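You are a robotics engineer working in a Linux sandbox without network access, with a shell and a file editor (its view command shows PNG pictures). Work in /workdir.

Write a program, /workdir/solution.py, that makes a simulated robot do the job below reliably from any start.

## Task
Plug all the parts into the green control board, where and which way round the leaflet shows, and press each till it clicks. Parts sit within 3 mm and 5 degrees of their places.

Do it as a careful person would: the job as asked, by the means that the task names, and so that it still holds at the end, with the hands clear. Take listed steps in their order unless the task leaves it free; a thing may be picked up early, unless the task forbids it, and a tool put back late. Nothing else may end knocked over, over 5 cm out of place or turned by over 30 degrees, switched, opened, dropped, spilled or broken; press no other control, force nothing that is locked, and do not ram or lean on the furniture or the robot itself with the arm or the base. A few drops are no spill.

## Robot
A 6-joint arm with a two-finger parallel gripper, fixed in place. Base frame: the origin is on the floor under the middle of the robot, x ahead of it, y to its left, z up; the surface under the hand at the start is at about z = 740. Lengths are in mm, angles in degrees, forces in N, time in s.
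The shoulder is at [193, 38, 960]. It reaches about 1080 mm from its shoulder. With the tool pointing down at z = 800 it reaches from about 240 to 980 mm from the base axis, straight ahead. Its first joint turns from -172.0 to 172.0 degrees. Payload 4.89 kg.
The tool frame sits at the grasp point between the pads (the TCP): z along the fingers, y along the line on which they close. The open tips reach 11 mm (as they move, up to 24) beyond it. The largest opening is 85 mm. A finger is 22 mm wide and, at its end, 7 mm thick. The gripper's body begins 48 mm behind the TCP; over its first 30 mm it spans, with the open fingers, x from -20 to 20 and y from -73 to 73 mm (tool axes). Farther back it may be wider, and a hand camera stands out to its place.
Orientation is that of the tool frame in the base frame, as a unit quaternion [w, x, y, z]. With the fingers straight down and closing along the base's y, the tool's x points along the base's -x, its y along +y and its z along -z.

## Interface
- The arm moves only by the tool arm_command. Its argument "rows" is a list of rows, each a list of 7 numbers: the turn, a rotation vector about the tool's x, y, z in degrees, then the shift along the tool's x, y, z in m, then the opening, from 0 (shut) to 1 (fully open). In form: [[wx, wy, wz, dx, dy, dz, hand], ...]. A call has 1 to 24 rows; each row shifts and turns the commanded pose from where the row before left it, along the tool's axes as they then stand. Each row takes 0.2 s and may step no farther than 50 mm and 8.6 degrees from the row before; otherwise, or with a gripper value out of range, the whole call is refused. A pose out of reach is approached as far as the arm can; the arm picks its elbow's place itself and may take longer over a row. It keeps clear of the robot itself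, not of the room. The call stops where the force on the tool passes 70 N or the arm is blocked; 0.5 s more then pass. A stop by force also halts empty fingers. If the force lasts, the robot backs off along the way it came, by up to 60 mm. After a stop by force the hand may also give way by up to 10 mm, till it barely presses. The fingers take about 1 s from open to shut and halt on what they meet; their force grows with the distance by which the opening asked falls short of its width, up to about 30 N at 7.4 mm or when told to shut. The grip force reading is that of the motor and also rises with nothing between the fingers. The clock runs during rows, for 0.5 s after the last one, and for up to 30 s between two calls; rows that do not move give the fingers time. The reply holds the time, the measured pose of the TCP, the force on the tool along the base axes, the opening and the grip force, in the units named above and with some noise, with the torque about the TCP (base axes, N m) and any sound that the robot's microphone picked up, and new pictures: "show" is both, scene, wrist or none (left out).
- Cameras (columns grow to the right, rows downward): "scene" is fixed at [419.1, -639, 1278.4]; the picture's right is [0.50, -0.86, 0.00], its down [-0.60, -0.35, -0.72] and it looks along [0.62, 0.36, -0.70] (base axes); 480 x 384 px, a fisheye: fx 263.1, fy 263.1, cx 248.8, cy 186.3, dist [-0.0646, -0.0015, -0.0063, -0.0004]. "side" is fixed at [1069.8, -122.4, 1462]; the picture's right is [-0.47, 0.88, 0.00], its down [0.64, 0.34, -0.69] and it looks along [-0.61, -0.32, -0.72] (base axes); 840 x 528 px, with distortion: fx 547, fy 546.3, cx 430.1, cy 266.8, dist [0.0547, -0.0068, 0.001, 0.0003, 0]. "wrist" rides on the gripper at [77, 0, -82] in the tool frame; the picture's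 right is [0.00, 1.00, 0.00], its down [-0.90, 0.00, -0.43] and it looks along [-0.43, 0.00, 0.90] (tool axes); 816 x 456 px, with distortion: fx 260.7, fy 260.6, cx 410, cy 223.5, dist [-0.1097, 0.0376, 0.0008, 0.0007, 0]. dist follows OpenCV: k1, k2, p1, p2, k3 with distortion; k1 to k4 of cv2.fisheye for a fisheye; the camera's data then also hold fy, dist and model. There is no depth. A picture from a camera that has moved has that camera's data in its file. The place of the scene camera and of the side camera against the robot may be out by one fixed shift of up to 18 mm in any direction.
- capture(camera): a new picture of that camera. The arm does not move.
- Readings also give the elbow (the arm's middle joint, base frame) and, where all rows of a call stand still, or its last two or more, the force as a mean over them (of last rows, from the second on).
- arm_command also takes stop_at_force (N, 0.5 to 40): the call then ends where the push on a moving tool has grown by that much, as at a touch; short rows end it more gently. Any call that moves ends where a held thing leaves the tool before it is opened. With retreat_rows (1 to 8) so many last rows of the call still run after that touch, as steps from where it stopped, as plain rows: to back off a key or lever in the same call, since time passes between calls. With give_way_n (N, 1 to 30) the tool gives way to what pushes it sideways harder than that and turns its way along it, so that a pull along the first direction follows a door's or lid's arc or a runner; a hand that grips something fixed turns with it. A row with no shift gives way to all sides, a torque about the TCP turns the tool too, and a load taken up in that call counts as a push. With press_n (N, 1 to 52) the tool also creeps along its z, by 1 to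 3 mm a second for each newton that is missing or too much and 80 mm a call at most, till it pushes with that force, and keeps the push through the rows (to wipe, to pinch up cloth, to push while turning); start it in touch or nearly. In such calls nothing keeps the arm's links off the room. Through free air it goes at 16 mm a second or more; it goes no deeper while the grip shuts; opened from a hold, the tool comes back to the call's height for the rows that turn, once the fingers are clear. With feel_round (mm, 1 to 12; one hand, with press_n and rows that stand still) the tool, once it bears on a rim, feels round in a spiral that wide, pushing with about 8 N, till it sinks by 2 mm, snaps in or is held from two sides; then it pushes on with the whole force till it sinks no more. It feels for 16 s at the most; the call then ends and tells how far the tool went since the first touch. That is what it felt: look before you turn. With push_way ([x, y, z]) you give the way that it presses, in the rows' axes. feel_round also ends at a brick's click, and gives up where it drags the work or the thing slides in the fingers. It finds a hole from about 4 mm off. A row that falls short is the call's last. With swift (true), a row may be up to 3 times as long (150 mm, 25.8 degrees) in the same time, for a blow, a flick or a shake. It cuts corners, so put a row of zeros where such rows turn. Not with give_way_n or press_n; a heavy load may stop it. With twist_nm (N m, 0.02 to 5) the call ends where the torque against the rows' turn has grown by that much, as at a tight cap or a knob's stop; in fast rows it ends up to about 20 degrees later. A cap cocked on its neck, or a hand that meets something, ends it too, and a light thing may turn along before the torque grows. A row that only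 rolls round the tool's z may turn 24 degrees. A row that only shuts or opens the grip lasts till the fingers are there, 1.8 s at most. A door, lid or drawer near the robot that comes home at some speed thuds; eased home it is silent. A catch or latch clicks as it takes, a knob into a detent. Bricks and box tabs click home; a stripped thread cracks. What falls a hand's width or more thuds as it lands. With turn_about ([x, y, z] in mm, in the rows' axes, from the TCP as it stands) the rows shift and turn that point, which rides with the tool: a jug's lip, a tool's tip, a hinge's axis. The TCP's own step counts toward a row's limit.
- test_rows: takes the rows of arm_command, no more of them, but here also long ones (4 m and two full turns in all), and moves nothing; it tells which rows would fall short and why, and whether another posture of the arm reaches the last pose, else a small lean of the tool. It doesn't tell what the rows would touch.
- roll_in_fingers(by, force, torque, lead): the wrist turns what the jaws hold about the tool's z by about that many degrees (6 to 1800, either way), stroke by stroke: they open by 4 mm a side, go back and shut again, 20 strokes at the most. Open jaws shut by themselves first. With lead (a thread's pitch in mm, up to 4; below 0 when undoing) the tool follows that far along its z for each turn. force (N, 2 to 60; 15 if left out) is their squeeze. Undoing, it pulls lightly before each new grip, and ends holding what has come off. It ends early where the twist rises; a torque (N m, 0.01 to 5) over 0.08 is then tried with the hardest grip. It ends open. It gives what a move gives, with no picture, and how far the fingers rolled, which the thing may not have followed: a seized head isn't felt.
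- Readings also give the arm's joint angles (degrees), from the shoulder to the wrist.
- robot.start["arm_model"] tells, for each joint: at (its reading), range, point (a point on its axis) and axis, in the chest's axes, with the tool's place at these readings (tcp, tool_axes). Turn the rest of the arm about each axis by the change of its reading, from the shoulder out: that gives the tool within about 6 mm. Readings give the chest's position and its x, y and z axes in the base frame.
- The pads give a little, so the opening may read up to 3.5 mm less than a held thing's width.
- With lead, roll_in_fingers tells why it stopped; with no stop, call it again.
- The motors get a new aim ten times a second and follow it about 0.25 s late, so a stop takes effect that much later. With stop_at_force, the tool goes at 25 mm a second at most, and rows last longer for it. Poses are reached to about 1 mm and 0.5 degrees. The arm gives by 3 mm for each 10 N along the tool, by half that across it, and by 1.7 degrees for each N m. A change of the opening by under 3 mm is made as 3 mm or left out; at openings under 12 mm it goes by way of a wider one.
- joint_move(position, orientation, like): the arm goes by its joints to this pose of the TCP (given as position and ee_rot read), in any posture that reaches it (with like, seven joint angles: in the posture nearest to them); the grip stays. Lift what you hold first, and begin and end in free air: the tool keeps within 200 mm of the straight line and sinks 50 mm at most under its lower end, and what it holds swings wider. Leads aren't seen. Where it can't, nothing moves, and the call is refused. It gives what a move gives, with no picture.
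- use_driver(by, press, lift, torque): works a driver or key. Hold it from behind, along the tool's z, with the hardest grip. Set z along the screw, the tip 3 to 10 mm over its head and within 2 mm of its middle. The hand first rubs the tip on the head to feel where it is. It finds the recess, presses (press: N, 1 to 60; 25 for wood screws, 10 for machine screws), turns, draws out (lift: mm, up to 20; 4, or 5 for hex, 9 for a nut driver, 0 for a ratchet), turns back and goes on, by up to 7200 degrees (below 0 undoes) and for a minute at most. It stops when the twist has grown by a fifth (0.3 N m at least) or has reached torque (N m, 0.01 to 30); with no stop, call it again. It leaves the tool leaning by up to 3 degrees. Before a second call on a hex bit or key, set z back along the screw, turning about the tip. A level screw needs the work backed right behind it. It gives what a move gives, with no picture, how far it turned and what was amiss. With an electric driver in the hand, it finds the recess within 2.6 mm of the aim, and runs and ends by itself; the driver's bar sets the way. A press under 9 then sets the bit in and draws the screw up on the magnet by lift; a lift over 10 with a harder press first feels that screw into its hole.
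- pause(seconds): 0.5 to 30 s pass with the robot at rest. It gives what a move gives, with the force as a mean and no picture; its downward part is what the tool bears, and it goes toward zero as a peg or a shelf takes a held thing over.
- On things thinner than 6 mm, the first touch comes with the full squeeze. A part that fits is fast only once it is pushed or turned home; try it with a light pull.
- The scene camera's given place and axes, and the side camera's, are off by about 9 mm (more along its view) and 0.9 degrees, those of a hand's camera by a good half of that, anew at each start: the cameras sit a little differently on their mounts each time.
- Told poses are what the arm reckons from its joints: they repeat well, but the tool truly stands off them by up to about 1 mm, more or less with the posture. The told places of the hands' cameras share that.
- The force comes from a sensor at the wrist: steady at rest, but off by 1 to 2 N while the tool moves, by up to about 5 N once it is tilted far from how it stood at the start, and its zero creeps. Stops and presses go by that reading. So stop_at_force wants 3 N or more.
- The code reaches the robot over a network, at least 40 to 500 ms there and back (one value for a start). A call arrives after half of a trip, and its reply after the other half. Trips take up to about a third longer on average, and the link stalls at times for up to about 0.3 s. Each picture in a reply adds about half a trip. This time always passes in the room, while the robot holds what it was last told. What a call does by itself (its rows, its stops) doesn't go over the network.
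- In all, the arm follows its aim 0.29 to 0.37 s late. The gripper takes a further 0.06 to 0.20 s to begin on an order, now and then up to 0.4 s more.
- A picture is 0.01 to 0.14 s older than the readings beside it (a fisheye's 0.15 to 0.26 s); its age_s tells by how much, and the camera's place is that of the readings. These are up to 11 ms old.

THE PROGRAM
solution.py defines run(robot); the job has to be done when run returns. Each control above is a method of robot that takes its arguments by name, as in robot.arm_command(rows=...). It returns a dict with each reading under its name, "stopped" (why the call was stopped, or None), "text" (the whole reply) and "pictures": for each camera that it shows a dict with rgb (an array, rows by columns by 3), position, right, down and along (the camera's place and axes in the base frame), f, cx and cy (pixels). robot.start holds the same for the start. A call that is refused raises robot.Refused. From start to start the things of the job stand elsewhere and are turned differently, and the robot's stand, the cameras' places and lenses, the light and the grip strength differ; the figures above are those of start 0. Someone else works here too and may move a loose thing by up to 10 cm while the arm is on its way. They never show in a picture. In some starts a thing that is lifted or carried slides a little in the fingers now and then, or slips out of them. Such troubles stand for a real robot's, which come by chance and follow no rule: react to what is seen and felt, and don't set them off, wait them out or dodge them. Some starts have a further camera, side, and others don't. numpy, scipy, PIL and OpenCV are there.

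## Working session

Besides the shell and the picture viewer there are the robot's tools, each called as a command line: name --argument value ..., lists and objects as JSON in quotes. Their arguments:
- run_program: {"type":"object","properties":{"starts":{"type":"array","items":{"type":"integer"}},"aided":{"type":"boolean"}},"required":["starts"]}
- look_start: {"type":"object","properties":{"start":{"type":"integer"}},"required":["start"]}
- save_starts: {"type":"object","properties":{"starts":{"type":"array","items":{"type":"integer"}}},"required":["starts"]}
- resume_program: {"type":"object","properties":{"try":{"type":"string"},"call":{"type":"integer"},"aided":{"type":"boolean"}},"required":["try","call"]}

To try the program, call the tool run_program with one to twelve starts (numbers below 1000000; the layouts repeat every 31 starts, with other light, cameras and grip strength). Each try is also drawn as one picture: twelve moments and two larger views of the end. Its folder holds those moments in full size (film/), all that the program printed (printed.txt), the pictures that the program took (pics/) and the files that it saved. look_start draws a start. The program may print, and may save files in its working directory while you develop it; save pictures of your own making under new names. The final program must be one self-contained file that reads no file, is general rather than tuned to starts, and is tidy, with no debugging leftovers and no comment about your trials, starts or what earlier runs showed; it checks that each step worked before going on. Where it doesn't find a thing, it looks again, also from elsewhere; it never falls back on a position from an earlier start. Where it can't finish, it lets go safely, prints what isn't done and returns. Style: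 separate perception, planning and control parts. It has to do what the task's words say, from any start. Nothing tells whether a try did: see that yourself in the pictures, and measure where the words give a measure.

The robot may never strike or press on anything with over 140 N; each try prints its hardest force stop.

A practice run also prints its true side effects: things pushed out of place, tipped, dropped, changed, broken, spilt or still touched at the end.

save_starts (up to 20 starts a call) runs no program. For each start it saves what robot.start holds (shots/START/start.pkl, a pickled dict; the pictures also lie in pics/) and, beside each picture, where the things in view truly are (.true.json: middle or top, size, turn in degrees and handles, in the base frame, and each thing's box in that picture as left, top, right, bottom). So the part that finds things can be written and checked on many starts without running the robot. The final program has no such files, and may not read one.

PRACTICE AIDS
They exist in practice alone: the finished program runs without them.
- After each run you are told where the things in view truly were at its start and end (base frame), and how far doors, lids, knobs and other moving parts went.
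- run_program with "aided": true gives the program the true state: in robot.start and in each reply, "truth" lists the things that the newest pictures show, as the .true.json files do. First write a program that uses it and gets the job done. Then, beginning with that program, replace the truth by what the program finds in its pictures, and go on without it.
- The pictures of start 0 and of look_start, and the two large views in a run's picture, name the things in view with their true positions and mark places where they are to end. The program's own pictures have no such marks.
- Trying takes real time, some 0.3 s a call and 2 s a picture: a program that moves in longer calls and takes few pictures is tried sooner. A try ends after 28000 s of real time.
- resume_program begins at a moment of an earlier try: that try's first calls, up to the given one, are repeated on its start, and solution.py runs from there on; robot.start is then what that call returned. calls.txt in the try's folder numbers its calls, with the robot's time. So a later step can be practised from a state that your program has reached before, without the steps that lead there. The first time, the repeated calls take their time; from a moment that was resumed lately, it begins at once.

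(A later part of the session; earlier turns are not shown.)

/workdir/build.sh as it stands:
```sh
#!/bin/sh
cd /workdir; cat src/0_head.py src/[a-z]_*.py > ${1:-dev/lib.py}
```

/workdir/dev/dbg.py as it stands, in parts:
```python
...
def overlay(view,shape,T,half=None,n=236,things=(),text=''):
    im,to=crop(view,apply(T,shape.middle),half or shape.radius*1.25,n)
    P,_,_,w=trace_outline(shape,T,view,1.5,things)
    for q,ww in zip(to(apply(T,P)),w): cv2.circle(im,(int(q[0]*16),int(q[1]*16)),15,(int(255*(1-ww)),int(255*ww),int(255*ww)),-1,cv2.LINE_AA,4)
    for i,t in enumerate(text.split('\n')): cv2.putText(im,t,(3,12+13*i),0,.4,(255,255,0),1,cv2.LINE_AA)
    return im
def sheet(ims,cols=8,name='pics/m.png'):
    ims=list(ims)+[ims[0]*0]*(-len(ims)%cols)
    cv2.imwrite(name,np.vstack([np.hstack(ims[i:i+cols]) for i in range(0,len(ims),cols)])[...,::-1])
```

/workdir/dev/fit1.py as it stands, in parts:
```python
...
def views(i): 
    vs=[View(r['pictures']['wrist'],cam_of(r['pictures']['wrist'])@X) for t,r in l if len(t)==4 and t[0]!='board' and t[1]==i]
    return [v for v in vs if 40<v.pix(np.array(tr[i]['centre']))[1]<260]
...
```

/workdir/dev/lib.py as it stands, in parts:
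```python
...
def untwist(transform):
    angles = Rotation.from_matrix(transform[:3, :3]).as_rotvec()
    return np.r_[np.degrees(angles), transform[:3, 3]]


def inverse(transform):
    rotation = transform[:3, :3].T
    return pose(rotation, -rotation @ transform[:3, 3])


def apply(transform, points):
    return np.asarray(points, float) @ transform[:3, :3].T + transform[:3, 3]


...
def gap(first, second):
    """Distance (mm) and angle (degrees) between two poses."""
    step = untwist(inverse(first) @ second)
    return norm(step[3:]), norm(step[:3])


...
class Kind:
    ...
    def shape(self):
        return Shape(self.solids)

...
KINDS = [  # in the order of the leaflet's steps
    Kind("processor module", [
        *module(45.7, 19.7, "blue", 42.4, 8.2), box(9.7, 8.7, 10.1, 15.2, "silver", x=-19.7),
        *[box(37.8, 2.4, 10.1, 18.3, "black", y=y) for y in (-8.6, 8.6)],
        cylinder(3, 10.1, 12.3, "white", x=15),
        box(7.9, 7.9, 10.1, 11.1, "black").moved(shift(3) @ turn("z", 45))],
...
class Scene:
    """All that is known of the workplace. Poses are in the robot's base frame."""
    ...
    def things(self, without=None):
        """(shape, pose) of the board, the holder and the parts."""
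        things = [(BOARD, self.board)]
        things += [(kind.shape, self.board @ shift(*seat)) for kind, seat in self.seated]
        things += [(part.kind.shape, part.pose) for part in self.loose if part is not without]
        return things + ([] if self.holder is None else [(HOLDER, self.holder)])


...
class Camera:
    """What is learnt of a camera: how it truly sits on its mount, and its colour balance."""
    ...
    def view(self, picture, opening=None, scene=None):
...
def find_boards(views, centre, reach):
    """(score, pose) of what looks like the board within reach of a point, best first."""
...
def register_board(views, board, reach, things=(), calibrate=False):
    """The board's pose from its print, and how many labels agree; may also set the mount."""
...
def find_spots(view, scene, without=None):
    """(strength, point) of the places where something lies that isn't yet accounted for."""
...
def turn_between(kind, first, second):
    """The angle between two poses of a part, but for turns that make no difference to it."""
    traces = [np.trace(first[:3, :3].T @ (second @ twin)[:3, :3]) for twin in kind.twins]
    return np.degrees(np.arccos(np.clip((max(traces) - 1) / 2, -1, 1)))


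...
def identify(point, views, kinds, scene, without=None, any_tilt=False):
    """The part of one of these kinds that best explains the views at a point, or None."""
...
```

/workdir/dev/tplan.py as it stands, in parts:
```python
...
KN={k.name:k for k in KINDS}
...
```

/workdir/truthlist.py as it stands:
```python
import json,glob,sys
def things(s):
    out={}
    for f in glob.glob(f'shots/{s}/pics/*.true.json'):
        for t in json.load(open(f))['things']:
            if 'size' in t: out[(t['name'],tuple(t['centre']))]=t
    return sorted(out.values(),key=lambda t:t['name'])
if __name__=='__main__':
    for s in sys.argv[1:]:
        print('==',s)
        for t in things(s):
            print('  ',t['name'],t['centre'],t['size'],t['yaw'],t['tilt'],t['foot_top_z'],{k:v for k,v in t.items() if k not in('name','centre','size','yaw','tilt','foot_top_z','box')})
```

```bash
cd /workdir && cat src/d_planning.py; cat dev/dbg.py dev/tplan.py dev/xp.py
```

```text
# ======================================================================================
# Planning: what the arm can reach, how to grasp and regrasp, and which way to go
# ======================================================================================

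UP = np.array([0.0, 0.0, 1.0])
HOVER = 36.0             # the hand comes and goes straight over this height
MAX_LEAN = 66.0          # of the tool from the vertical
REGRASP_COST = 5.0


class Kinematics:
    """The six-joint arm with its elbow up, measured from the robot's own model of it."""

    def __init__(self, start):
        model = start["arm_model"]
        points = np.array(model["point"]) + start["chest position"]
        axes = np.array(model["axis"])
        self.base = points[0]
        self.upper = norm(np.cross(points[3] - points[1], axes[1]))
        self.fore = norm(np.cross(points[4] - points[3], axes[1]))
        self.aside = (points[5] - points[0]) @ axes[1]
        self.wrist = norm(np.cross(points[6] - points[5], axes[6]))
        self.tool = (np.add(model["tcp"], start["chest position"]) - points[5]) @ axes[6]
        self.limits = np.delete(model["range"], 2, 0) + (4, -4)
        self.limits[2, 0], self.limits[4] = 12, (22, 158)  # clear of the singular postures

    def solve(self, tools):
        """Joint angles (NaN out of reach) and the centres of balls that cover wrist and forearm."""
        x, z = tools[:, :3, 0], tools[:, :3, 2]
        centre = tools[:, :3, 3] - self.tool * z - self.base
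        swing = np.arctan2(centre[:, 1], centre[:, 0]) - np.arcsin(
            np.minimum(self.aside / norm(centre[:, :2], axis=1), 1))
        ahead = np.c_[np.cos(swing), np.sin(swing), 0 * swing]
        left = np.cross(UP, ahead)
        link = unit(np.cross(z, left))
        pitch = np.arctan2(-link[:, 2], (link * ahead).sum(1))
        end = centre - self.wrist * link - self.aside * left
        reach, height = (end * ahead).sum(1), end[:, 2]
        bend = np.arccos(np.clip((reach ** 2 + height ** 2 - self.upper ** 2 - self.fore ** 2)
                                 / (2 * self.upper * self.fore), -1, 1))
        lift = np.arctan2(reach, height) - np.arctan2(self.fore * np.sin(bend),
                                                      self.upper + self.fore * np.cos(bend))
        joints = np.degrees(np.c_[swing, lift, bend, lift + bend - pitch,
                                  np.arccos(np.clip((z * left).sum(1), -1, 1)),
                                  np.arctan2((x * np.cross(link, z)).sum(1), -(x * link).sum(1))])
        joints[((joints < self.limits[:, 0]) | (joints > self.limits[:, 1])).any(1)] = np.nan
        elbow = self.upper * (np.sin(lift)[:, None] * ahead + np.cos(lift)[:, None] * UP)
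        balls = [centre + 55 * z, centre, centre - 25 * z, centre - 50 * link,
                 centre - (self.wrist + 20) * link, end + 70 * left, end - 15 * left,
                 0.8 * end + 0.2 * elbow, 0.6 * end + 0.4 * elbow]
        return joints, np.stack(balls, 1) + self.base

    def forward(self, joints):
        swing, lift, bend, first, second, roll = joints
        return (shift(*self.base) @ turn("z", swing) @ turn("y", lift) @ shift(z=self.upper)
                @ turn("y", bend) @ shift(0, self.aside, self.fore) @ turn("y", -first)
                @ shift(self.wrist) @ turn("x", 90 - second) @ turn("y", 180) @ turn("z", roll)
                @ shift(z=self.tool))


class Relief:
    """The height of the obstacles over each spot of the bench."""

    def __init__(self, frame, solids, cell, reach):
        self.to_grid = np.diag([1 / cell, 1 / cell, 1, 1]) @ shift(reach, reach) @ inverse(frame)
        self.cell = cell
        heights = np.zeros((int(2 * reach / cell),) * 2, np.float32)
        for corners in sorted((apply(self.to_grid, solid.corners) for solid in solids),
                              key=lambda corners: corners[:, 2].max()):
            outline = cv2.convexHull(np.int32(corners[:, :2] * 16))
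            cv2.fillConvexPoly(heights, outline, float(corners[:, 2].max()), shift=4)
        self.grown = {0: heights}

    def clearance(self, tools, points, margin):
        """For each tool pose, the least height of its points over all within margin of them."""
        if margin not in self.grown:
            size = 2 * int(round(margin / self.cell)) + 1
            self.grown[margin] = cv2.dilate(
                self.grown[0], cv2.getStructuringElement(cv2.MORPH_ELLIPSE, (size, size)))
        heights = self.grown[margin]
        placed = spread(np.float32(self.to_grid @ tools), np.float32(points))
        cells = np.clip(placed[..., :2] + 0.5, 0, len(heights) - 1).astype(np.int32)
        return (placed[..., 2] - heights[cells[..., 1], cells[..., 0]]).min(1)


@cache
def finger_points(opening, slack):
    """Points on both fingers' lower ends, at this opening and with slack more on each side."""
    points = [Shape(finger(width)[:2], spacing=3.5).edge_samples[0]
              for width in (opening, min(opening + 2 * slack, FULL_OPENING))]
    points = np.vstack([points[0][points[0][:, 1] < opening / 2 + 1], finger(opening)[0].corners,
                        points[1][points[1][:, 1] > opening / 2 + slack + 1]])
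    return np.vstack([points, points * (1, -1, 1)])


@cache
def body_points(opening):
    """Points on the rest of the hand."""
    links = finger(opening)[2:]
    solids = [*links, *[link.moved(turn("z", 180)) for link in links], *PALM, CAMERA_BODY]
    return np.vstack([solid.corners for solid in solids]
                     + [Shape([CAMERA_BODY], spacing=9).edge_samples[0]])


@dataclass
class Grasps:
    """Ways to hold one kind of part."""

    tools: np.ndarray        # tool poses in the part's frame
    widths: np.ndarray
    costs: np.ndarray        # high for small patches of contact, far from the part's middle
    press_costs: np.ndarray  # high where pressing the part home would turn it in the fingers

    def __getitem__(self, chosen):
        return Grasps(*[values[chosen] for values in vars(self).values()])


class Faces:
    """What two pads that close along one of a part's axes can touch of it."""

    STEP = 0.7

    def __init__(self, kind, axis):
        self.kind, self.closing = kind, np.eye(3)[axis]
        shape = kind.shape
        ranges = [np.arange(low + 0.3, high, self.STEP) for low, high in zip(shape.low, shape.high)]
        ranges[axis] = [0.0]
        points = np.array(list(product(*ranges)))
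        depths = []
        for side in (1, -1):
            source = shape.middle + 4000 * side * self.closing
            depths.append(source @ self.closing * side - shape.cast(source, unit(points - source))[0])
        solid = np.isfinite(depths).all(0)
        self.points, self.depths = points[solid], np.array(depths)[:, solid]

    def hold(self, tip, approach):
        """Width, middle along the closing axis, cost and press cost of pads that end at tip."""
        offsets = self.points - tip
        covered = ((np.abs(offsets @ np.cross(self.closing, approach)) < PAD_WIDTH / 2 - 0.7)
                   & (offsets @ approach < -0.7) & (offsets @ approach > -PAD_LENGTH))
        if covered.sum() * self.STEP ** 2 < 10:
            return None
        depths = self.depths[:, covered]
        outer = depths.max(1)
        patch = self.points[covered][(depths > outer[:, None] - 0.45).all(0)]
        if len(patch) * self.STEP ** 2 < 8:
            return None
        centre, size = patch.mean(0), np.sqrt(patch.var(0).sum())
        lever = np.cross(centre - self.kind.mass_centre, self.closing)
        cost = (3.2 / size) ** 2 + (norm(lever) / 9) ** 2
        overhang = np.cross(centre, self.closing)[2]
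        return outer.sum(), (outer[0] - outer[1]) / 2, cost, (overhang / size) ** 2 + 0.5 * cost


@cache
def grasps_of(kind):
    found = []
    for axis in (0, 2) if kind.symmetry > 2 else (0, 1, 2):
        faces = Faces(kind, axis)
        for pitch in np.arange(0, 360, 5.0):
            approach = Rotation.from_rotvec(np.radians(pitch) * faces.closing).apply(
                np.roll(faces.closing, 1))
            across = np.cross(faces.closing, approach)
            middle = kind.mass_centre @ approach
            for aside, depth in product((-8, -4, 0, 4, 8), np.arange(middle - 7, middle + 10, 1.5)):
                tip = depth * approach + (kind.mass_centre @ across + aside) * across
                held = faces.hold(tip, approach)
                if held is None or held[2] > 5:
                    continue
                width, offset, cost, press_cost = held
                tool = pose(np.c_[across, faces.closing, approach],
                            tip + offset * faces.closing - fingertip(width) * approach)
                for side in (tool, tool @ turn("z", 180)):
                    found.append((side, width, cost + (aside / 12) ** 2, press_cost))
    return Grasps(*map(np.array, zip(*found)))


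@dataclass(eq=False)
class Station:
    """A pose at which a part lies, or at which it may be put."""

    pose: np.ndarray
    role: str                # "source", "bench", "pocket" or "socket"
    local: np.ndarray = None  # for a pocket or a socket: its origin in the holder or the board
    cost: float = 0.0


class Planner:
    """Plans for one state of the scene; a part that is to be handled is no obstacle."""

    def __init__(self, kinematics, scene, without=None, blanket=0.0):
        self.kinematics, self.scene = kinematics, scene
        solids = [solid.moved(at) for shape, at in scene.things(without) for solid in shape.solids]
        if scene.leaflet is not None:
            solids += [solid.moved(scene.leaflet) for solid in LEAFLET + NEIGHBOURS]
        if blanket:
            solids.append(box(3000, 3000, 0, blanket, "table").moved(scene.bench))
        self.fine = Relief(scene.bench, solids, 0.5, WORK_RADIUS + 40)
        self.coarse = Relief(scene.bench, solids, 4.0, 900)

    def arm_is_clear(self, balls):
        return self.coarse.clearance(np.eye(4)[None], balls, 52) > 54

    def costs(self, tools, widths, slack, thorough=True):
        """What it costs to stand at each of these tool poses; inf where the arm can't."""
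        costs = np.full(len(tools), np.inf)
        lean = np.degrees(np.arccos(np.clip(-tools[:, 2, 2], -1, 1)))
        tips = tools[:, 2, 3] + fingertip(widths) * tools[:, 2, 2] - np.abs(tools[:, 2, 0]) * 11
        index = np.flatnonzero((lean < MAX_LEAN) & (tips > self.scene.bench[2, 3] + 0.8))
        joints, balls = self.kinematics.solve(tools[index])
        above, _ = self.kinematics.solve(shift(z=HOVER + 10) @ tools[index])
        fits = np.isfinite(joints + above).all(1) & self.arm_is_clear(balls)
        fits &= self.coarse.clearance(tools[index], CAMERA_BODY.corners, 4) > 6
        index, joints = index[fits], joints[fits]
        camera_low = np.maximum(-tools[index, 2, 0], 0)
        costs[index] = ((lean[index] / 50) ** 2 + 3 * camera_low ** 4 + (14 / joints[:, 2]) ** 2
                        + (np.abs(joints[:, 5]) / 175) ** 12)
        openings = np.ceil(widths[index] * 2) / 2
        for opening in np.unique(openings) if thorough else ():
            chosen = index[openings == opening]
            fingers = finger_points(opening, slack)
            body = self.coarse.clearance(tools[chosen], body_points(opening + 2 * slack), 8)
            tight = self.fine.clearance(tools[chosen], fingers, 0.5)
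            roomy = self.fine.clearance(tools[chosen], fingers, 3)
            costs[chosen] += np.where((body > 5) & (tight > 0.8), 0, np.inf)
            costs[chosen] += 1.5 * (roomy < 0.8) + 0.7 / np.maximum(tight, 0.8) + 4 / np.maximum(body, 5)
        return costs

    def options(self, kind, station, grasps, thorough=True):
        """For each grasp, its least cost at the station and the part's pose for that."""
        poses = [station.pose @ twin for twin in kind.twins]
        slack = 2.0 if station.role == "socket" else 4.0
        costs = np.array([self.costs(at @ grasps.tools, grasps.widths, slack, thorough)
                          for at in poses])
        if station.role == "socket":
            costs += grasps.press_costs
        return costs.min(0), np.array(poses)[costs.argmin(0)]

    def plan(self, kind, first_grasps, first_costs, goals, stops):
        """The cheapest first leg toward a goal, with regrasps at stops where it takes them.

        Returns the index of the first grasp, the station to go to and the part's pose there.
        """
        grasps = grasps_of(kind)
        stations = goals + stops
        is_goal = np.arange(len(stations)) < len(goals)
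        extra = np.array([station.cost for station in stations])
        arrive = np.array([self.options(kind, s, first_grasps, s in goals)[0] for s in stations])
        direct = first_costs + (arrive + extra[:, None])[is_goal].min(0, initial=np.inf)
        if direct.min() < first_costs.min() + REGRASP_COST + 2:
            stations, is_goal, extra, arrive = [x[:len(goals)] for x in (stations, is_goal, extra, arrive)]
        onward = np.array([self.options(kind, s, grasps, s in goals)[0] for s in stations])
        checked = is_goal.copy()
        while True:
            remaining = np.where(is_goal, extra, np.inf)
            following = np.full(len(stations), -1)
            for _ in range(3):
                holding = onward + remaining[:, None]
                leaving = onward + grasps.costs + holding.min(0)
                better = ~is_goal & (leaving.min(1) + REGRASP_COST + extra < remaining)
                following[better] = holding.argmin(0)[leaving.argmin(1)][better]
                remaining[better] = (leaving.min(1) + REGRASP_COST + extra)[better]
            total = first_costs + arrive + remaining[:, None]
            chosen, grasp = np.unravel_index(total.argmin(), total.shape)
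            if not np.isfinite(total[chosen, grasp]):
                return None
            chain = [chosen]
            while following[chain[-1]] >= 0:
                chain.append(following[chain[-1]])
            if checked[chain].all():
                station = stations[chosen]
                return grasp, station, self.options(kind, station, first_grasps[[grasp]])[1][0]
            for index in np.array(chain)[~checked[chain]]:
                arrive[index] = self.options(kind, stations[index], first_grasps)[0]
                onward[index] = self.options(kind, stations[index], grasps)[0]
                checked[index] = True

    def plan_pick(self, part, goals, stops):
        """The grasp (one of Grasps) and the tool's pose with which to take a part, or None."""
        grasps = grasps_of(part.kind)
        costs, poses = self.options(part.kind, Station(part.pose, "source"), grasps)
        usable = np.flatnonzero(np.isfinite(costs))
        if not len(usable):
            return None
        leg = self.plan(part.kind, grasps[usable], (costs + grasps.costs)[usable], goals, stops)
        if leg is None:
            return None
        best = usable[leg[0]]
        return grasps[[best]], poses[best] @ grasps.tools[best], leg[1]

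    def sockets(self, kind):
        free = [seat for seat in kind.seats if (kind, seat) not in self.scene.seated]
        return [Station(self.scene.board @ shift(*seat), "socket", seat, 3.0 * rank)
                for rank, seat in enumerate(free)]

    def stops(self, kind, spots):
        """Where the part can be put down for a new grasp: on the bench, or in the holder."""
        stations = []
        for spot, (rest, tipping) in product(spots, kind.rests):
            if tipping > 13 and np.abs(rest[2, :3]).max() > 0.995:
                stations += [Station(spot @ turn("z", yaw) @ rest, "bench", cost=25 / tipping)
                             for yaw in np.arange(0, 360 if kind.symmetry <= 2 else 1, 30)]
        if self.scene.holder is not None:
            for (x, y, z), side in product(kind.pockets, (1, -1)):
                local = shift(x, side * y, z) @ turn("z", 90 - 90 * side)
                at = self.scene.holder @ local
                if self.fine.clearance(at[None], kind.shape.corners * (1, 1, 0), 3)[0] > -12:
                    stations.append(Station(at, "pocket", local, 2.0))
        return stations
import sys,time,pickle,os,json;sys.path[:0]=['/workdir','/workdir/dev'];os.chdir('/workdir')
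from lib import *
from tplan import true_part,true_scene,KN,things as truth_things
np.set_printoptions(precision=2,suppress=True,linewidth=160)
def crop(view,P,half,n):
    P=np.array(P,float);al=unit(P-view.origin);r=view.pose[:3,0];r=unit(r-al*(r@al));d=np.cross(al,r)
    g=(np.arange(n)+.5-n/2)*2*half/n;u,v=np.meshgrid(g,g)
    im,seen=view.sample(P+u[...,None]*r+v[...,None]*d);im[~seen]*=(1,.6,.6)
    im=((im.clip(0,255)/255.)**.75*255).astype(np.uint8)
    def to(Q):
        e=Q-view.origin;e=e/(e@al)[:,None]*norm(P-view.origin)
        return np.c_[e@r,e@d]*n/2/half+n/2-.5
    return im,to
def overlay(view,shape,T,half=None,n=236,things=(),text=''):
    im,to=crop(view,apply(T,shape.middle),half or shape.radius*1.25,n)
    P,_,_,w=trace_outline(shape,T,view,1.5,things)
    for q,ww in zip(to(apply(T,P)),w): cv2.circle(im,(int(q[0]*16),int(q[1]*16)),15,(int(255*(1-ww)),int(255*ww),int(255*ww)),-1,cv2.LINE_AA,4)
    for i,t in enumerate(text.split('\n')): cv2.putText(im,t,(3,12+13*i),0,.4,(255,255,0),1,cv2.LINE_AA)
    return im
def sheet(ims,cols=8,name='pics/m.png'):
    ims=list(ims)+[ims[0]*0]*(-len(ims)%cols)
    cv2.imwrite(name,np.vstack([np.hstack(ims[i:i+cols]) for i in range(0,len(ims),cols)])[...,::-1])
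import sys,time,pickle;sys.path[:0]=['/workdir','/workdir/dev']
from lib import *
from truthlist import things
import os;os.chdir('/workdir')
KN={k.name:k for k in KINDS}
def true_part(t):
    k=KN[t['name']];roll=0 if t['tilt']<45 else t['tilt'];yaw=t['yaw']
    T=turn('z',yaw)@turn('x',roll)
    if k.name=='terminal block': T=T@turn('z',180)
    T=shift(*t['centre'][:2],0)@T@shift(*-k.shape.middle)
    return Part(k,shift(z=t['foot_top_z'][0]-apply(T,k.shape.corners)[:,2].min())@T)
def true_scene(s):
    T=things(s);b=[t for t in T if t['name']=='carrier board'][0]
    sc=Scene(board=shift(*b['centre'][:2],758)@turn('z',b['yaw']))
    sc.loose=[true_part(t) for t in T if t['name'] in KN]
    return sc,T
if __name__=='__main__':
    st=pickle.load(open('shots/0/start.pkl','rb'));K=Kinematics(st);print(vars(K))
    q=np.delete(st['joint angles'],2);F=K.forward(q);print(F.round(3),K.solve(F[None])[0],q)
    for q in ([20,40,60,140,60,100],[-120,10,100,70,130,-140]): print(K.solve(K.forward(q)[None])[0])
    for k in KINDS:
        t=time.time();g=grasps_of(k);print(k.name,len(g.costs),np.unique(g.widths.round()),g.costs.min().round(2),round(time.time()-t,1))
exec(open('/workdir/dev/core0.py').read())
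PO=pickle.load(open('/workdir/dev/poses0.pkl','rb'));B=PO['B']
def tip(w): return np.sqrt(57.5**2-(w/2-5.7)**2)-33.2
DOWN=pose(np.diag([-1.,1,-1]))
def tool_of(r):
    w,x,y,z=r['ee_rot'];return pose(Rotation.from_quat([x,y,z,w]).as_matrix(),r['position'])
class A:
    def __init__(s,robot,hand=1.): s.r=robot;s.last=robot.start;s.aim=tool_of(s.last);s.hand=hand;s.log=[]
    @property
    def T(s): return tool_of(s.last)
    def cmd(s,rows,**k):
        s.last=s.r.arm_command(rows=rows,**k)
        extra=[x for x in s.last['text'].split('\n') if x.split(':')[0] not in('time_s','position','ee_rot','force','torque','grip_width','grip_force','joint angles','elbow','chest position','chest axes') and not x.startswith(('joints allow','mean force'))]
        if extra: print('   >>',extra)
        return s.last
    def go(s,G,step=40,rot=7,still=0,**k):
        d,a=gap(s.aim,G);n=max(1,int(np.ceil(max(d/step,a/rot))));rows=[];P=s.aim
        for i in range(1,n+1):
            Q=blend(s.aim,G,i/n);v=untwist(inverse(P)@Q);P=Q;rows.append([*v[:3].tolist(),*(v[3:]/1000).tolist(),s.hand])
        rows+=[[0]*6+[s.hand]]*still
        for i in range(0,len(rows),24):
            if s.cmd(rows[i:i+24],**k)['stopped']: s.aim=s.T;return False
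        s.aim=G;return True
    def grip(s,w): s.hand=w/85;s.cmd([[0]*6+[s.hand]]);print('grip',w,s.last['grip_width'],s.last['grip_force'],s.last['force'])
    def snap(s,tag=''): s.log.append((tag,s.T,s.last['grip_width'],s.r.capture(camera='wrist')['pictures']['wrist']))
    def via(s,G,z=900):
        P=s.aim.copy();P[2,3]=max(z,P[2,3]);s.go(P);Q=G.copy();Q[2,3]=z
        s.last=s.r.joint_move(position=Q[:3,3].tolist(),orientation=np.roll(Rotation.from_matrix(Q[:3,:3]).as_quat(),1).tolist());s.aim=Q
        print('jm',s.last['joint angles'],np.round(gap(s.T,Q),2),s.last['stopped']);s.go(G)
    def rep(s,tag,G):
        E=untwist(inverse(B)@s.T@inverse(G)@B);d=B[:3,:3].T@(s.T[:3,3]-G[:3,3])
        print(tag,'t',s.last['time_s'],'d',d.round(2),'rot',E[:3].round(1),'F',(B[:3,:3].T@s.last['force']).round(1),'M',(B[:3,:3].T@s.last['torque']).round(2),s.last['grip_width'])
    def save(s): pickle.dump(s.log,open('log.pkl','wb'))
```

View /workdir/start0/pics/000_side.png

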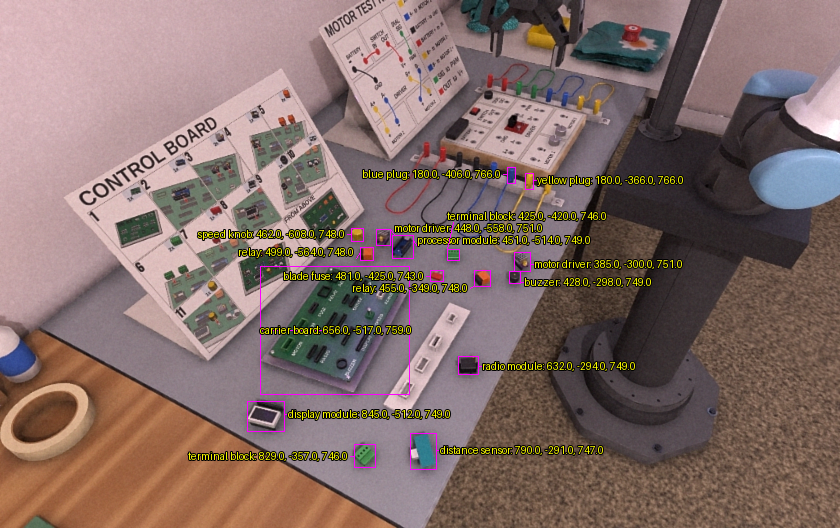

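```bash
cd /workdir && ./build.sh && cat dev/t2.py dev/t1.py truthlist.py && python3 -c "
import pickle,numpy as np
np.set_printoptions(precision=1,suppress=True)
L=pickle.load(open('runs/006_start0/log.pkl','rb'))
for i,(t,r) in enumerate(L):
    p=r['pictures']['wrist'];print(i,t,np.array(p['position']),np.array(p['along']).round(2),r.get('grip_width'))
print(p.keys())
"
```

```text
from dbg import *
ims=[];LF={}
for s in range(31):
    sc0,T=true_scene(s);st=pickle.load(open(f'shots/{s}/start.pkl','rb'));out=[]
    for n in('wrist','side','scene'):
        v=Camera().view(st['pictures'][n],85 if n=='wrist' else None)
        f=find_boards([v],[0,0],1000)
        out.append(f'{n} {f[0][0]:.2f}/{f[1][0]:.2f} {np.round(gap(f[0][1],sc0.board)).astype(int)}')
    sc=Scene(board=sc0.board);cam=Camera()
    vs=[cam.view(st['pictures']['side'],None,sc) for _ in range(2)][1:]
    a,sc.leaflet=find_leaflet(vs,sc);b,sc.holder=find_holder(vs,sc)
    LF[s]=(sc.leaflet,sc.holder)
    print(s,*out,'leaf %.2f'%a,untwist(inverse(sc.bench)@sc.leaflet)[2:5].round(),'holder %.2f'%b,untwist(inverse(sc.bench)@sc.holder)[2:5].round(),sep=' | ')
pickle.dump(LF,open('dev/leaflets.pkl','wb'))
from dbg import *
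t=time.time();colour_table();print('lut',time.time()-t)
PO=pickle.load(open('dev/poses0.pkl','rb'));l=pickle.load(open('runs/006_start0/log.pkl','rb'))
tr=json.load(open('shots/0/pics/000_wrist.true.json'))['things']
cam=Camera();cam.correction=PO['X'];sc=Scene(board=PO['B'])
V=[cam.view(r['pictures']['wrist'],85,sc) for t,r in l]
import collections;D=collections.defaultdict(list)
items=[(tr[i]['name'],KN[tr[i]['name']].shape,PO[i]) for i in range(1,14) if i in PO]+[('board',BOARD,PO['B']),('holder',HOLDER,PO['H'])]
for n,sh,T in items:
    m=apply(T,sh.middle)
    for v in V:
        if v.resolution(m)>1.5 and v.shows(m,15)==1:
            p=Patch(v,m,sh.radius,.7 if sh.radius<50 else 2,());d,c=p.draw(sh,T,p.points);c=c.reshape(p.seen.shape);rgb=v.sample(p.points)[0]
            for k in np.unique(c):
                mk=cv2.erode(np.uint8((c==k)&p.seen),np.ones((3,3)))>0
                if k>=0: D[n,COLOURS[k]].append(rgb[mk])
for (n,c),v in D.items():
    v=np.vstack(v)
    if len(v)<20: continue
    o=np.argsort(v.sum(1));N=len(v)
    cs=colour_costs(v);print(f'{n[:9]:9} {c:7}',*[np.median(v[o[int(N*a):int(N*(a+.1))]],0).astype(int) for a in(.05,.3,.6,.85)],'cost %.1f'%cs[:,COLOURS.index(c)].mean(),'tab %.1f wood %.1f'%(cs[:,0].mean(),cs[:,1].mean()))
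for v in V[30:90:9]:
    c,s=v.flat(sc.bench@shift(-330,-150),(30,60),2)
    if s.sum()>100: print('wood',np.percentile(c[s],[10,50,90],axis=0).astype(int).tolist())
import json,glob,sys
def things(s):
    out={}
    for f in glob.glob(f'shots/{s}/pics/*.true.json'):
        for t in json.load(open(f))['things']:
            if 'size' in t: out[(t['name'],tuple(t['centre']))]=t
    return sorted(out.values(),key=lambda t:t['name'])
if __name__=='__main__':
    for s in sys.argv[1:]:
        print('==',s)
        for t in things(s):
            print('  ',t['name'],t['centre'],t['size'],t['yaw'],t['tilt'],t['foot_top_z'],{k:v for k,v in t.items() if k not in('name','centre','size','yaw','tilt','foot_top_z','box')})
0 over [ 562.5 -450.2 1081.7] [ 0.4  0.  -0.9] None
1 ('board', -173, -60, -30) [ 785.4 -471.5  856.4] [-0.6 -0.1 -0.8] None
2 ('board', -173, 0, -30) [ 725.3 -478.1  854.6] [-0.7 -0.1 -0.8] None
3 ('board', -173, 60, -30) [ 666.4 -486.6  855. ] [-0.7 -0.1 -0.8] None
4 ('board', -173, 60, 30) [ 673.3 -546.6  856.2] [-0.7 -0.1 -0.8] None
5 ('board', -173, 0, 30) [ 732.4 -536.5  855.2] [-0.6 -0.1 -0.8] None
6 ('board', -173, -60, 30) [ 792.6 -530.5  855.2] [-0.6 -0.1 -0.8] None
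7 ('board', -83, -60, -30) [ 711.8 -489.   900.5] [ 0.  -0.1 -1. ] None
8 ('board', -83, 0, -30) [ 653.2 -496.4  899.9] [ 0.  -0.1 -1. ] None
9 ('board', -83, 60, -30) [ 593.  -503.5  900.9] [ 0.  -0.1 -1. ] None
10 ('board', -83, 60, 30) [ 601.5 -563.8  900.9] [ 0.  -0.1 -1. ] None
11 ('board', -83, 0, 30) [ 659.2 -553.8  899.9] [ 0.  -0.1 -1. ] None
12 ('board', -83, -60, 30) [ 659.  -553.9  899.9] [ 0.  -0.1 -1. ] None
13 ('board', 7, -60, -30) [ 638.1 -489.5  856.2] [ 0.6  0.1 -0.8] None
14 ('board', 7, 0, -30) [ 577.7 -497.   855. ] [ 0.7  0.1 -0.8] None
15 ('board', 7, 60, -30) [ 518.6 -504.   855.5] [ 0.7  0.1 -0.8] None
16 ('board', 7, 60, 30) [ 526.6 -562.8  856.4] [ 0.6  0.1 -0.8] None
17 ('board', 7, 0, 30) [ 585.3 -557.1  856.1] [ 0.6  0.1 -0.8] None
18 ('board', 7, -60, 30) [ 645.5 -548.3  855. ] [ 0.7  0.1 -0.8] None
19 ('board', 97, -60, -30) [ 714.2 -504.6  882.8] [-0.   0.3 -0.9] None
20 ('board', 97, 0, -30) [ 655.4 -512.2  883.9] [-0.   0.3 -0.9] None
21 ('board', 97, 60, -30) [ 594.3 -519.1  883.1] [-0.1  0.3 -0.9] None
22 ('board', 97, 60, 30) [ 603.1 -579.2  882.4] [-0.   0.3 -0.9] None
23 ('board', 97, 0, 30) [ 662.4 -571.4  883.2] [-0.   0.3 -0.9] None
24 ('board', 97, -60, 30) [ 722.6 -563.6  882.9] [-0.1  0.3 -0.9] None
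25 ('processor module', 1, 100, -25) [ 461.1 -573.8  838.3] [-0.1  0.8 -0.6] None
26 ('motor driver', 2, 100, -25) [ 396.  -359.   836.9] [-0.1  0.8 -0.6] None
27 ('motor driver', 3, 100, -25) [ 455.8 -618.8  835.5] [-0.1  0.8 -0.6] None
28 ('radio module', 4, 100, -25) [ 642.  -353.4  838. ] [-0.1  0.8 -0.6] None
29 ('relay', 5, 100, -25) [ 510.4 -624.6  836.5] [-0.1  0.8 -0.6] None
30 ('relay', 6, 100, -25) [ 464.5 -408.1  836.3] [-0.1  0.8 -0.6] None
31 ('terminal block', 7, 100, -25) [ 434.9 -480.2  837.1] [-0.1  0.8 -0.6] None
32 ('terminal block', 8, 100, -25) [ 839.7 -418.2  835.2] [-0.1  0.8 -0.6] None
33 ('blade fuse', 9, 100, -25) [ 490.6 -484.7  837.1] [-0.1  0.8 -0.6] None
34 ('display module', 10, 100, -25) [ 788.9 -555.7  836.9] [-0.1  0.8 -0.6] None
35 ('buzzer', 11, 100, -25) [ 437.4 -358.7  836.8] [-0.1  0.8 -0.6] None
36 ('distance sensor', 12, 100, -25) [ 800.4 -350.   836.8] [-0.1  0.8 -0.6] None
37 ('processor module', 1, 30, -25) [ 397.  -543.8  838.2] [ 0.7  0.4 -0.6] None
38 ('motor driver', 2, 30, -25) [ 332.9 -329.4  838.2] [ 0.7  0.4 -0.6] None
39 ('motor driver', 3, 30, -25) [ 395.2 -589.1  835.9] [ 0.7  0.4 -0.6] None
40 ('radio module', 4, 30, -25) [ 579.1 -324.2  837.7] [ 0.7  0.4 -0.6] None
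41 ('relay', 5, 30, -25) [ 446.  -594.6  836.7] [ 0.7  0.4 -0.6] None
42 ('relay', 6, 30, -25) [ 402.3 -379.2  836.3] [ 0.7  0.4 -0.6] None
43 ('terminal block', 7, 30, -25) [ 372.8 -450.3  838.5] [ 0.7  0.4 -0.6] None
44 ('terminal block', 8, 30, -25) [ 776.4 -389.1  838.6] [ 0.7  0.4 -0.6] None
45 ('blade fuse', 9, 30, -25) [ 427.8 -454.2  834.6] [ 0.7  0.4 -0.6] None
46 ('display module', 10, 30, -25) [ 792.7 -542.   837.2] [ 0.7  0.4 -0.6] None
47 ('buzzer', 11, 30, -25) [ 374.8 -328.5  836.9] [ 0.7  0.4 -0.6] None
48 ('distance sensor', 12, 30, -25) [ 737.9 -321.4  836.9] [ 0.7  0.4 -0.6] None
49 ('processor module', 1, -40, -25) [ 404.4 -478.   836.6] [ 0.6 -0.5 -0.6] None
50 ('processor module', 1, -40, 10) [ 470.1 -530.1  888.9] [ 0.2 -0.2 -1. ] None
51 ('motor driver', 2, -40, -25) [ 340.1 -261.1  837.9] [ 0.6 -0.5 -0.6] None
52 ('motor driver', 2, -40, 10) [ 403.7 -316.2  887.6] [ 0.2 -0.2 -1. ] None
53 ('motor driver', 3, -40, -25) [ 402.9 -519.9  836.8] [ 0.6 -0.5 -0.6] None
54 ('radio module', 4, -40, -25) [ 584.3 -254.4  837.1] [ 0.6 -0.5 -0.6] None
55 ('radio module', 4, -40, 10) [ 650.6 -311.5  887.1] [ 0.2 -0.2 -1. ] None
56 ('relay', 5, -40, -25) [ 453.5 -526.3  837.9] [ 0.6 -0.5 -0.6] None
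57 ('relay', 6, -40, -25) [ 409.4 -310.3  837.4] [ 0.6 -0.5 -0.6] None
58 ('relay', 6, -40, 10) [ 473.4 -365.6  887.5] [ 0.2 -0.2 -1. ] None
59 ('terminal block', 7, -40, -25) [ 378.9 -382.2  837.6] [ 0.6 -0.5 -0.6] None
60 ('terminal block', 7, -40, 10) [ 442.3 -436.6  887.6] [ 0.2 -0.2 -1. ] None
61 ('terminal block', 8, -40, -25) [ 782.1 -317.   836.2] [ 0.6 -0.5 -0.6] None
62 ('terminal block', 8, -40, 10) [ 827.  -356.8  876.1] [ 0.3 -0.3 -0.9] None
63 ('blade fuse', 9, -40, -25) [ 434.8 -387.4  838.9] [ 0.6 -0.5 -0.6] None
64 ('blade fuse', 9, -40, 10) [ 499.7 -440.8  887.3] [ 0.2 -0.2 -1. ] None
65 ('display module', 10, -40, -25) [ 799.5 -474.2  837.9] [ 0.6 -0.5 -0.6] None
66 ('display module', 10, -40, 10) [ 811.4 -484.4  850.7] [ 0.5 -0.4 -0.7] None
67 ('buzzer', 11, -40, -25) [ 380.  -260.3  837.9] [ 0.6 -0.5 -0.6] None
68 ('buzzer', 11, -40, 10) [ 446.4 -314.9  888.1] [ 0.2 -0.2 -1. ] None
69 ('distance sensor', 12, -40, -25) [ 744.2 -253.3  837.9] [ 0.6 -0.5 -0.6] None
70 ('distance sensor', 12, -40, 10) [ 808.1 -307.   887. ] [ 0.2 -0.2 -1. ] None
71 ('processor module', 1, -110, -25) [ 470.2 -458.8  836.4] [-0.3 -0.7 -0.6] None
72 ('motor driver', 2, -110, -25) [ 405.9 -243.6  837.5] [-0.3 -0.7 -0.6] None
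73 ('motor driver', 3, -110, -25) [ 468.9 -502.   837.7] [-0.3 -0.7 -0.6] None
74 ('radio module', 4, -110, -25) [ 650.3 -236.5  836.8] [-0.3 -0.7 -0.6] None
75 ('relay', 5, -110, -25) [ 519.6 -508.2  836.5] [-0.3 -0.7 -0.6] None
76 ('relay', 6, -110, -25) [ 475.6 -293.4  838. ] [-0.3 -0.7 -0.6] None
77 ('terminal block', 7, -110, -25) [ 445.4 -363.8  837.7] [-0.3 -0.7 -0.6] None
78 ('terminal block', 8, -110, -25) [ 849.5 -298.4  836.9] [-0.3 -0.7 -0.6] None
79 ('blade fuse', 9, -110, -25) [ 500.4 -369.5  835.9] [-0.3 -0.7 -0.6] None
80 ('display module', 10, -110, -25) [ 863.8 -457.   838. ] [-0.3 -0.7 -0.6] None
81 ('buzzer', 11, -110, -25) [ 450.7 -241.7  840. ] [-0.3 -0.7 -0.6] None
82 ('distance sensor', 12, -110, -25) [ 809.8 -235.3  835.9] [-0.3 -0.7 -0.6] None
83 ('processor module', 1, -170, -25) [ 510.9 -503.6  837.8] [-0.8 -0.1 -0.6] None
84 ('motor driver', 2, -170, -25) [ 443.2 -291.1  837.7] [-0.8 -0.1 -0.6] None
85 ('motor driver', 3, -170, -25) [ 507.7 -547.   836.6] [-0.8 -0.1 -0.6] None
86 ('radio module', 4, -170, -25) [ 690.3 -283.2  838.6] [-0.8 -0.1 -0.6] None
87 ('relay', 5, -170, -25) [ 557.6 -553.9  836.8] [-0.8 -0.1 -0.6] None
88 ('relay', 6, -170, -25) [ 513.8 -338.8  836.8] [-0.8 -0.1 -0.6] None
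89 ('terminal block', 7, -170, -25) [ 484.3 -409.6  838.2] [-0.8 -0.1 -0.6] None
90 ('terminal block', 8, -170, -25) [ 888.2 -346.8  836.7] [-0.8 -0.1 -0.6] None
91 ('blade fuse', 9, -170, -25) [ 540.  -415.3  837.1] [-0.8 -0.1 -0.6] None
92 ('display module', 10, -170, -25) [ 842.5 -485.1  836.6] [-0.8 -0.1 -0.6] None
93 ('buzzer', 11, -170, -25) [ 486.  -288.5  838.3] [-0.8 -0.1 -0.6] None
94 ('distance sensor', 12, -170, -25) [ 847.9 -281.   835.3] [-0.8 -0.1 -0.6] None
dict_keys(['position', 'right', 'down', 'along', 'f', 'cx', 'cy', 'fy', 'dist', 'model', 'age_s', 'rgb'])
```

```bash
cd /workdir && cat > dev/t4.py <<'E'
from dbg import *
PO=pickle.load(open('dev/poses0.pkl','rb'));l=pickle.load(open('runs/006_start0/log.pkl','rb'))
print('ref',untwist(PO['X']),untwist(PO['B']))
for sel in ([8],[8,2],[8,2,14,20],[8,2,14,20,23,5],list(range(1,25))):
    cam=Camera();t=time.time()
    v0=cam.view(l[0][1]['pictures']['wrist'],85)
    f=find_boards([v0],[600,-450],400);B=f[0][1]
    sc=Scene(board=B)
    V=[cam.view(l[i][1]['pictures']['wrist'],85,sc) for i in sel]
    print('coarse',f[0][0],np.round(gap(B,PO['B']),1))
    B,n=register_board(V[:1],B,15);print(' first',n,untwist(inverse(PO['B'])@B))
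    B,n=register_board(V,B,10,calibrate=True);print(' calib',n,untwist(inverse(PO['B'])@B),untwist(cam.correction),round(time.time()-t,1))
    B,n=register_board(V,B,3,calibrate=True);print(' calib',n,untwist(inverse(PO['B'])@B),untwist(cam.correction),round(time.time()-t,1))
E
python3 dev/t4.py
```

```text
ref [ 0.02 -0.43 -0.27 -1.3   1.81  4.2 ] [  -0.     -0.   -173.03  655.74 -516.93  758.8 ]
coarse 1.303765892982483 [4.4 1. ]
 first 8 [ 0.    0.   -0.24 -2.43 -2.03  4.45]
 calib 8 [ 0.    0.   -0.27 -1.1  -2.04  4.39] [ 0.   -0.48 -0.04  0.    0.   -0.  ] 1.3
 calib 8 [ 0.    0.   -0.27 -1.1  -2.04  4.39] [ 0.   -0.48 -0.04 -0.    0.   -0.  ] 1.3
coarse 1.303765892982483 [4.4 1. ]
 first 8 [ 0.    0.   -0.24 -2.43 -2.03  4.45]
 calib 15 [ 0.    0.   -0.38 -0.94  1.08  3.43] [-0.12 -0.49  0.07 -0.12  2.73  1.05] 1.2
 calib 15 [ 0.    0.   -0.39 -0.92  1.07  3.4 ] [-0.12 -0.49  0.08 -0.12  2.71  1.07] 1.3
coarse 1.303765892982483 [4.4 1. ]
 first 8 [ 0.    0.   -0.24 -2.43 -2.03  4.45]
 calib 34 [ 0.    0.   -0.34  0.13  0.03  0.23] [ 0.06 -0.5   0.05 -1.2   1.91  4.14] 1.5
 calib 34 [ 0.    0.   -0.34  0.13  0.03  0.23] [ 0.06 -0.5   0.05 -1.2   1.9   4.14] 1.7
coarse 1.303765892982483 [4.4 1. ]
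 first 8 [ 0.    0.   -0.24 -2.43 -2.03  4.45]
 calib 50 [ 0.    0.    0.01 -0.08  0.01  0.01] [-0.   -0.38 -0.27 -1.41  1.74  4.29] 1.7
 calib 50 [ 0.    0.    0.01 -0.08  0.01  0.01] [-0.   -0.38 -0.27 -1.41  1.74  4.29] 2.0
coarse 1.303765892982483 [4.4 1. ]
 first 10 [ 0.    0.   -0.07 -3.82  2.2   1.99]
 calib 203 [ 0.    0.    0.06 -0.07 -0.04  0.03] [ 0.03 -0.44 -0.33 -1.26  1.79  4.27] 4.1
 calib 205 [ 0.    0.    0.06 -0.07 -0.04  0.03] [ 0.03 -0.44 -0.33 -1.26  1.79  4.28] 5.1
```

```bash
cd /workdir && cat > dev/t5.py <<'E'
from dbg import *
PO=pickle.load(open('dev/poses0.pkl','rb'));l=pickle.load(open('runs/006_start0/log.pkl','rb'))
tr=json.load(open('shots/0/pics/000_wrist.true.json'))['things']
LF=pickle.load(open('dev/leaflets.pkl','rb'))
cam=Camera();cam.correction=PO['X'];sc=Scene(board=PO['B'],leaflet=LF[0][0],holder=PO['H'])
V=[cam.view(l[i][1]['pictures']['wrist'],85,sc) for i in (0,7,9,10,50,52,55,58,60,62,64,66,68,70)]
truth=[(KN[tr[i]['name']],PO[i]) for i in range(1,14) if i in PO]
ims=[];done=[]
for v in V:
    t=time.time();sp=find_spots(v,sc);print('view',len(sp),round(time.time()-t,2))
    for st,p in sp:
        d=[norm(apply(T,k.shape.middle)-p) for k,T in truth];k,T=truth[np.argmin(d)]
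        if any(norm(p-q)<15 for q in done): continue
        done.append(p)
        t=time.time();part=identify(p,V,KINDS,sc)
        s='None' if part is None else f'{part.kind.name} ev {part.verdict.evidence:.0f} c {part.verdict.colour:.2f} o {part.verdict.outline:.2f} q {part.verdict.quality:.2f} err {norm(part.middle-apply(T,k.shape.middle)):.1f} {turn_between(k,T,part.pose):.1f}'
        print('  %.2f'%st,p.round(),'true',k.name if min(d)<25 else '-',round(min(d)),'->',s,round(time.time()-t,1))
        if part is not None:
            ims.append(overlay(part.views[0],part.kind.shape,part.pose,things=sc.things(),text=f'{part.kind.name}\nq {part.verdict.quality:.2f}'))
sheet(ims,7)
E
python3 dev/t5.py
```

```text
view 5 0.54
  0.61 [ 626. -300.  749.] true radio module 8 -> radio module ev 868 c 0.64 o 0.68 q 0.44 err 0.3 0.2 0.9
  0.69 [ 486. -426.  749.] true blade fuse 7 -> blade fuse ev 1058 c 0.76 o 0.84 q 0.64 err 0.2 0.4 0.5
  0.33 [ 581. -484.  749.] true - 116 -> None 0.5
  0.51 [ 470. -515.  749.] true processor module 19 -> processor module ev 2256 c 0.53 o 0.44 q 0.23 err 0.3 0.2 0.7
  0.74 [ 498. -563.  749.] true - 57 -> relay ev 2035 c 0.78 o 0.71 q 0.56 err 57.4 90.1 0.7
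view 10 0.31
  0.39 [ 824. -371.  749.] true terminal block 15 -> terminal block ev 1532 c 0.67 o 0.75 q 0.50 err 0.5 180.0 0.7
  0.63 [ 829. -512.  749.] true display module 16 -> display module ev 2324 c 0.58 o 0.66 q 0.39 err 0.1 0.4 1.5
  0.63 [ 862. -519.  749.] true display module 19 -> display module ev 2518 c 0.59 o 0.67 q 0.40 err 0.3 0.6 1.4
  0.62 [ 838. -526.  749.] true display module 16 -> display module ev 2325 c 0.58 o 0.66 q 0.39 err 0.1 0.4 1.5
  0.58 [ 476. -602.  749.] true speed knob 15 -> speed knob ev 1519 c 0.74 o 0.81 q 0.60 err 0.4 3.6 0.6
view 12 0.41
  0.76 [ 428. -425.  749.] true terminal block 6 -> terminal block ev 1578 c 0.67 o 0.69 q 0.47 err 0.4 180.0 0.7
  0.36 [ 368. -440.  749.] true - 59 -> None 0.4
  0.33 [ 373. -505.  749.] true - 78 -> None 0.4
  0.60 [ 440. -518.  749.] true processor module 11 -> processor module ev 2524 c 0.53 o 0.43 q 0.23 err 0.3 0.2 0.8
  0.55 [ 455. -560.  749.] true - 46 -> motor driver ev 725 c 0.53 o 0.54 q 0.28 err 44.2 3.8 0.7
  0.33 [ 371. -570.  749.] true - 97 -> None 0.1
view 11 0.39
  0.27 [ 428. -558.  749.] true - 50 -> motor driver ev 681 c 0.60 o 0.62 q 0.37 err 44.4 4.5 0.6
  0.32 [ 373. -594.  749.] true - 90 -> None 0.1
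  0.45 [ 620. -571.  749.] true - 162 -> None 0.6
  0.73 [ 457. -611.  749.] true speed knob 6 -> speed knob ev 1529 c 0.75 o 0.79 q 0.59 err 1.3 179.9 0.8
view 9 0.2
  0.40 [ 596. -474.  749.] true - 126 -> None 0.5
  0.28 [ 336. -610.  749.] true - 126 -> blade fuse ev 7 c 0.40 o 0.19 q 0.08 err 102.2 179.9 0.4
view 18 0.19
  0.39 [ 390. -294.  749.] true motor driver 8 -> motor driver ev 752 c 0.74 o 0.59 q 0.44 err 0.2 0.2 0.5
  0.36 [ 421. -305.  749.] true buzzer 9 -> buzzer ev 570 c 0.76 o 0.27 q 0.20 err 2.3 64.4 0.7
  0.76 [ 454. -348.  749.] true relay 2 -> relay ev 1767 c 0.78 o 0.72 q 0.56 err 0.4 0.2 0.6
  0.26 [ 290. -368.  749.] true - 117 -> None 0.1
  0.27 [ 289. -397.  749.] true - 137 -> None 0.5
  0.27 [ 360. -407.  749.] true - 66 -> None 0.3
  0.40 [ 276. -442.  749.] true - 150 -> None 0.4
  0.28 [ 315. -447.  749.] true - 113 -> None 0.4
  0.26 [ 339. -445.  749.] true - 89 -> None 0.4
  0.40 [ 280. -475.  749.] true - 154 -> None 0.4
  0.35 [ 346. -472.  749.] true - 93 -> None 0.5
  0.35 [ 359. -479.  749.] true - 87 -> None 0.4
  0.48 [ 298. -520.  749.] true - 153 -> radio module ev 293 c 0.76 o 0.27 q 0.21 err 161.6 90.2 0.5
  0.37 [ 327. -524.  749.] true - 124 -> None 0.5
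  0.36 [ 326. -550.  749.] true - 130 -> None 0.4
  0.35 [ 349. -553.  749.] true - 109 -> None 0.4
view 7 0.2
  0.72 [ 802. -278.  749.] true distance sensor 17 -> distance sensor ev 3340 c 0.74 o 0.75 q 0.55 err 0.2 0.2 0.6
  0.75 [ 822. -355.  749.] true terminal block 8 -> terminal block ev 1532 c 0.67 o 0.75 q 0.50 err 0.5 180.0 0.6
  0.36 [ 645. -429.  749.] true - 135 -> None 0.3
  0.34 [ 654. -452.  749.] true - 159 -> None 0.5
  0.30 [ 573. -504.  749.] true - 121 -> None 0.5
view 16 0.16
  0.35 [ 777. -286.  749.] true distance sensor 14 -> distance sensor ev 2805 c 0.65 o 0.70 q 0.45 err 0.2 0.3 0.6
  0.63 [ 459. -503.  749.] true processor module 14 -> processor module ev 2521 c 0.53 o 0.43 q 0.23 err 0.3 0.2 0.7
  0.27 [ 344. -525.  749.] true - 107 -> None 0.4
  0.63 [ 449. -544.  749.] true - 30 -> processor module ev 823 c 0.39 o 0.08 q 0.03 err 7.2 170.8 1.3
  0.41 [ 400. -627.  749.] true - 65 -> None 0.2
view 17 0.14
  0.26 [ 565. -356.  749.] true - 91 -> None 0.4
  0.28 [ 675. -354.  749.] true - 74 -> None 0.4
  0.30 [ 727. -356.  749.] true - 91 -> None 0.4
  0.30 [ 310. -556.  749.] true - 147 -> None 0.4
  0.37 [ 317. -605.  749.] true - 145 -> None 0.4
  0.49 [ 429. -631.  749.] true - 40 -> display module ev -30 c 0.35 o 0.10 q 0.03 err 60.1 90.3 0.8
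view 5 0.19
  0.64 [ 842. -487.  749.] true - 26 -> display module ev 1885 c 0.54 o 0.39 q 0.21 err 2.6 0.6 0.8
  0.65 [ 758. -639.  749.] true - 153 -> display module ev -147 c 0.33 o 0.09 q 0.03 err 177.8 83.6 0.5
view 16 0.22
  0.36 [ 805. -363.  749.] true terminal block 25 -> terminal block ev 1075 c 0.58 o 0.24 q 0.14 err 4.2 179.5 0.6
  0.43 [ 486. -633.  749.] true - 34 -> display module ev 164 c 0.23 o 0.06 q 0.01 err 47.0 90.5 0.9
view 5 0.17
  0.63 [ 851. -507.  749.] true display module 9 -> display module ev 2518 c 0.59 o 0.67 q 0.40 err 0.3 0.6 1.5
  0.52 [ 794. -647.  749.] true - 144 -> display module ev -203 c 0.37 o 0.13 q 0.05 err 167.5 78.2 0.5
view 14 0.15
  0.29 [ 621. -285.  749.] true radio module 14 -> radio module ev 874 c 0.64 o 0.68 q 0.43 err 0.3 0.2 0.9
  0.26 [ 370. -340.  749.] true - 43 -> None 0.4
  0.25 [ 304. -395.  749.] true - 123 -> None 0.4
  0.73 [ 438. -501.  749.] true processor module 18 -> processor module ev 2524 c 0.53 o 0.43 q 0.23 err 0.3 0.2 0.7
view 3 0.19
```

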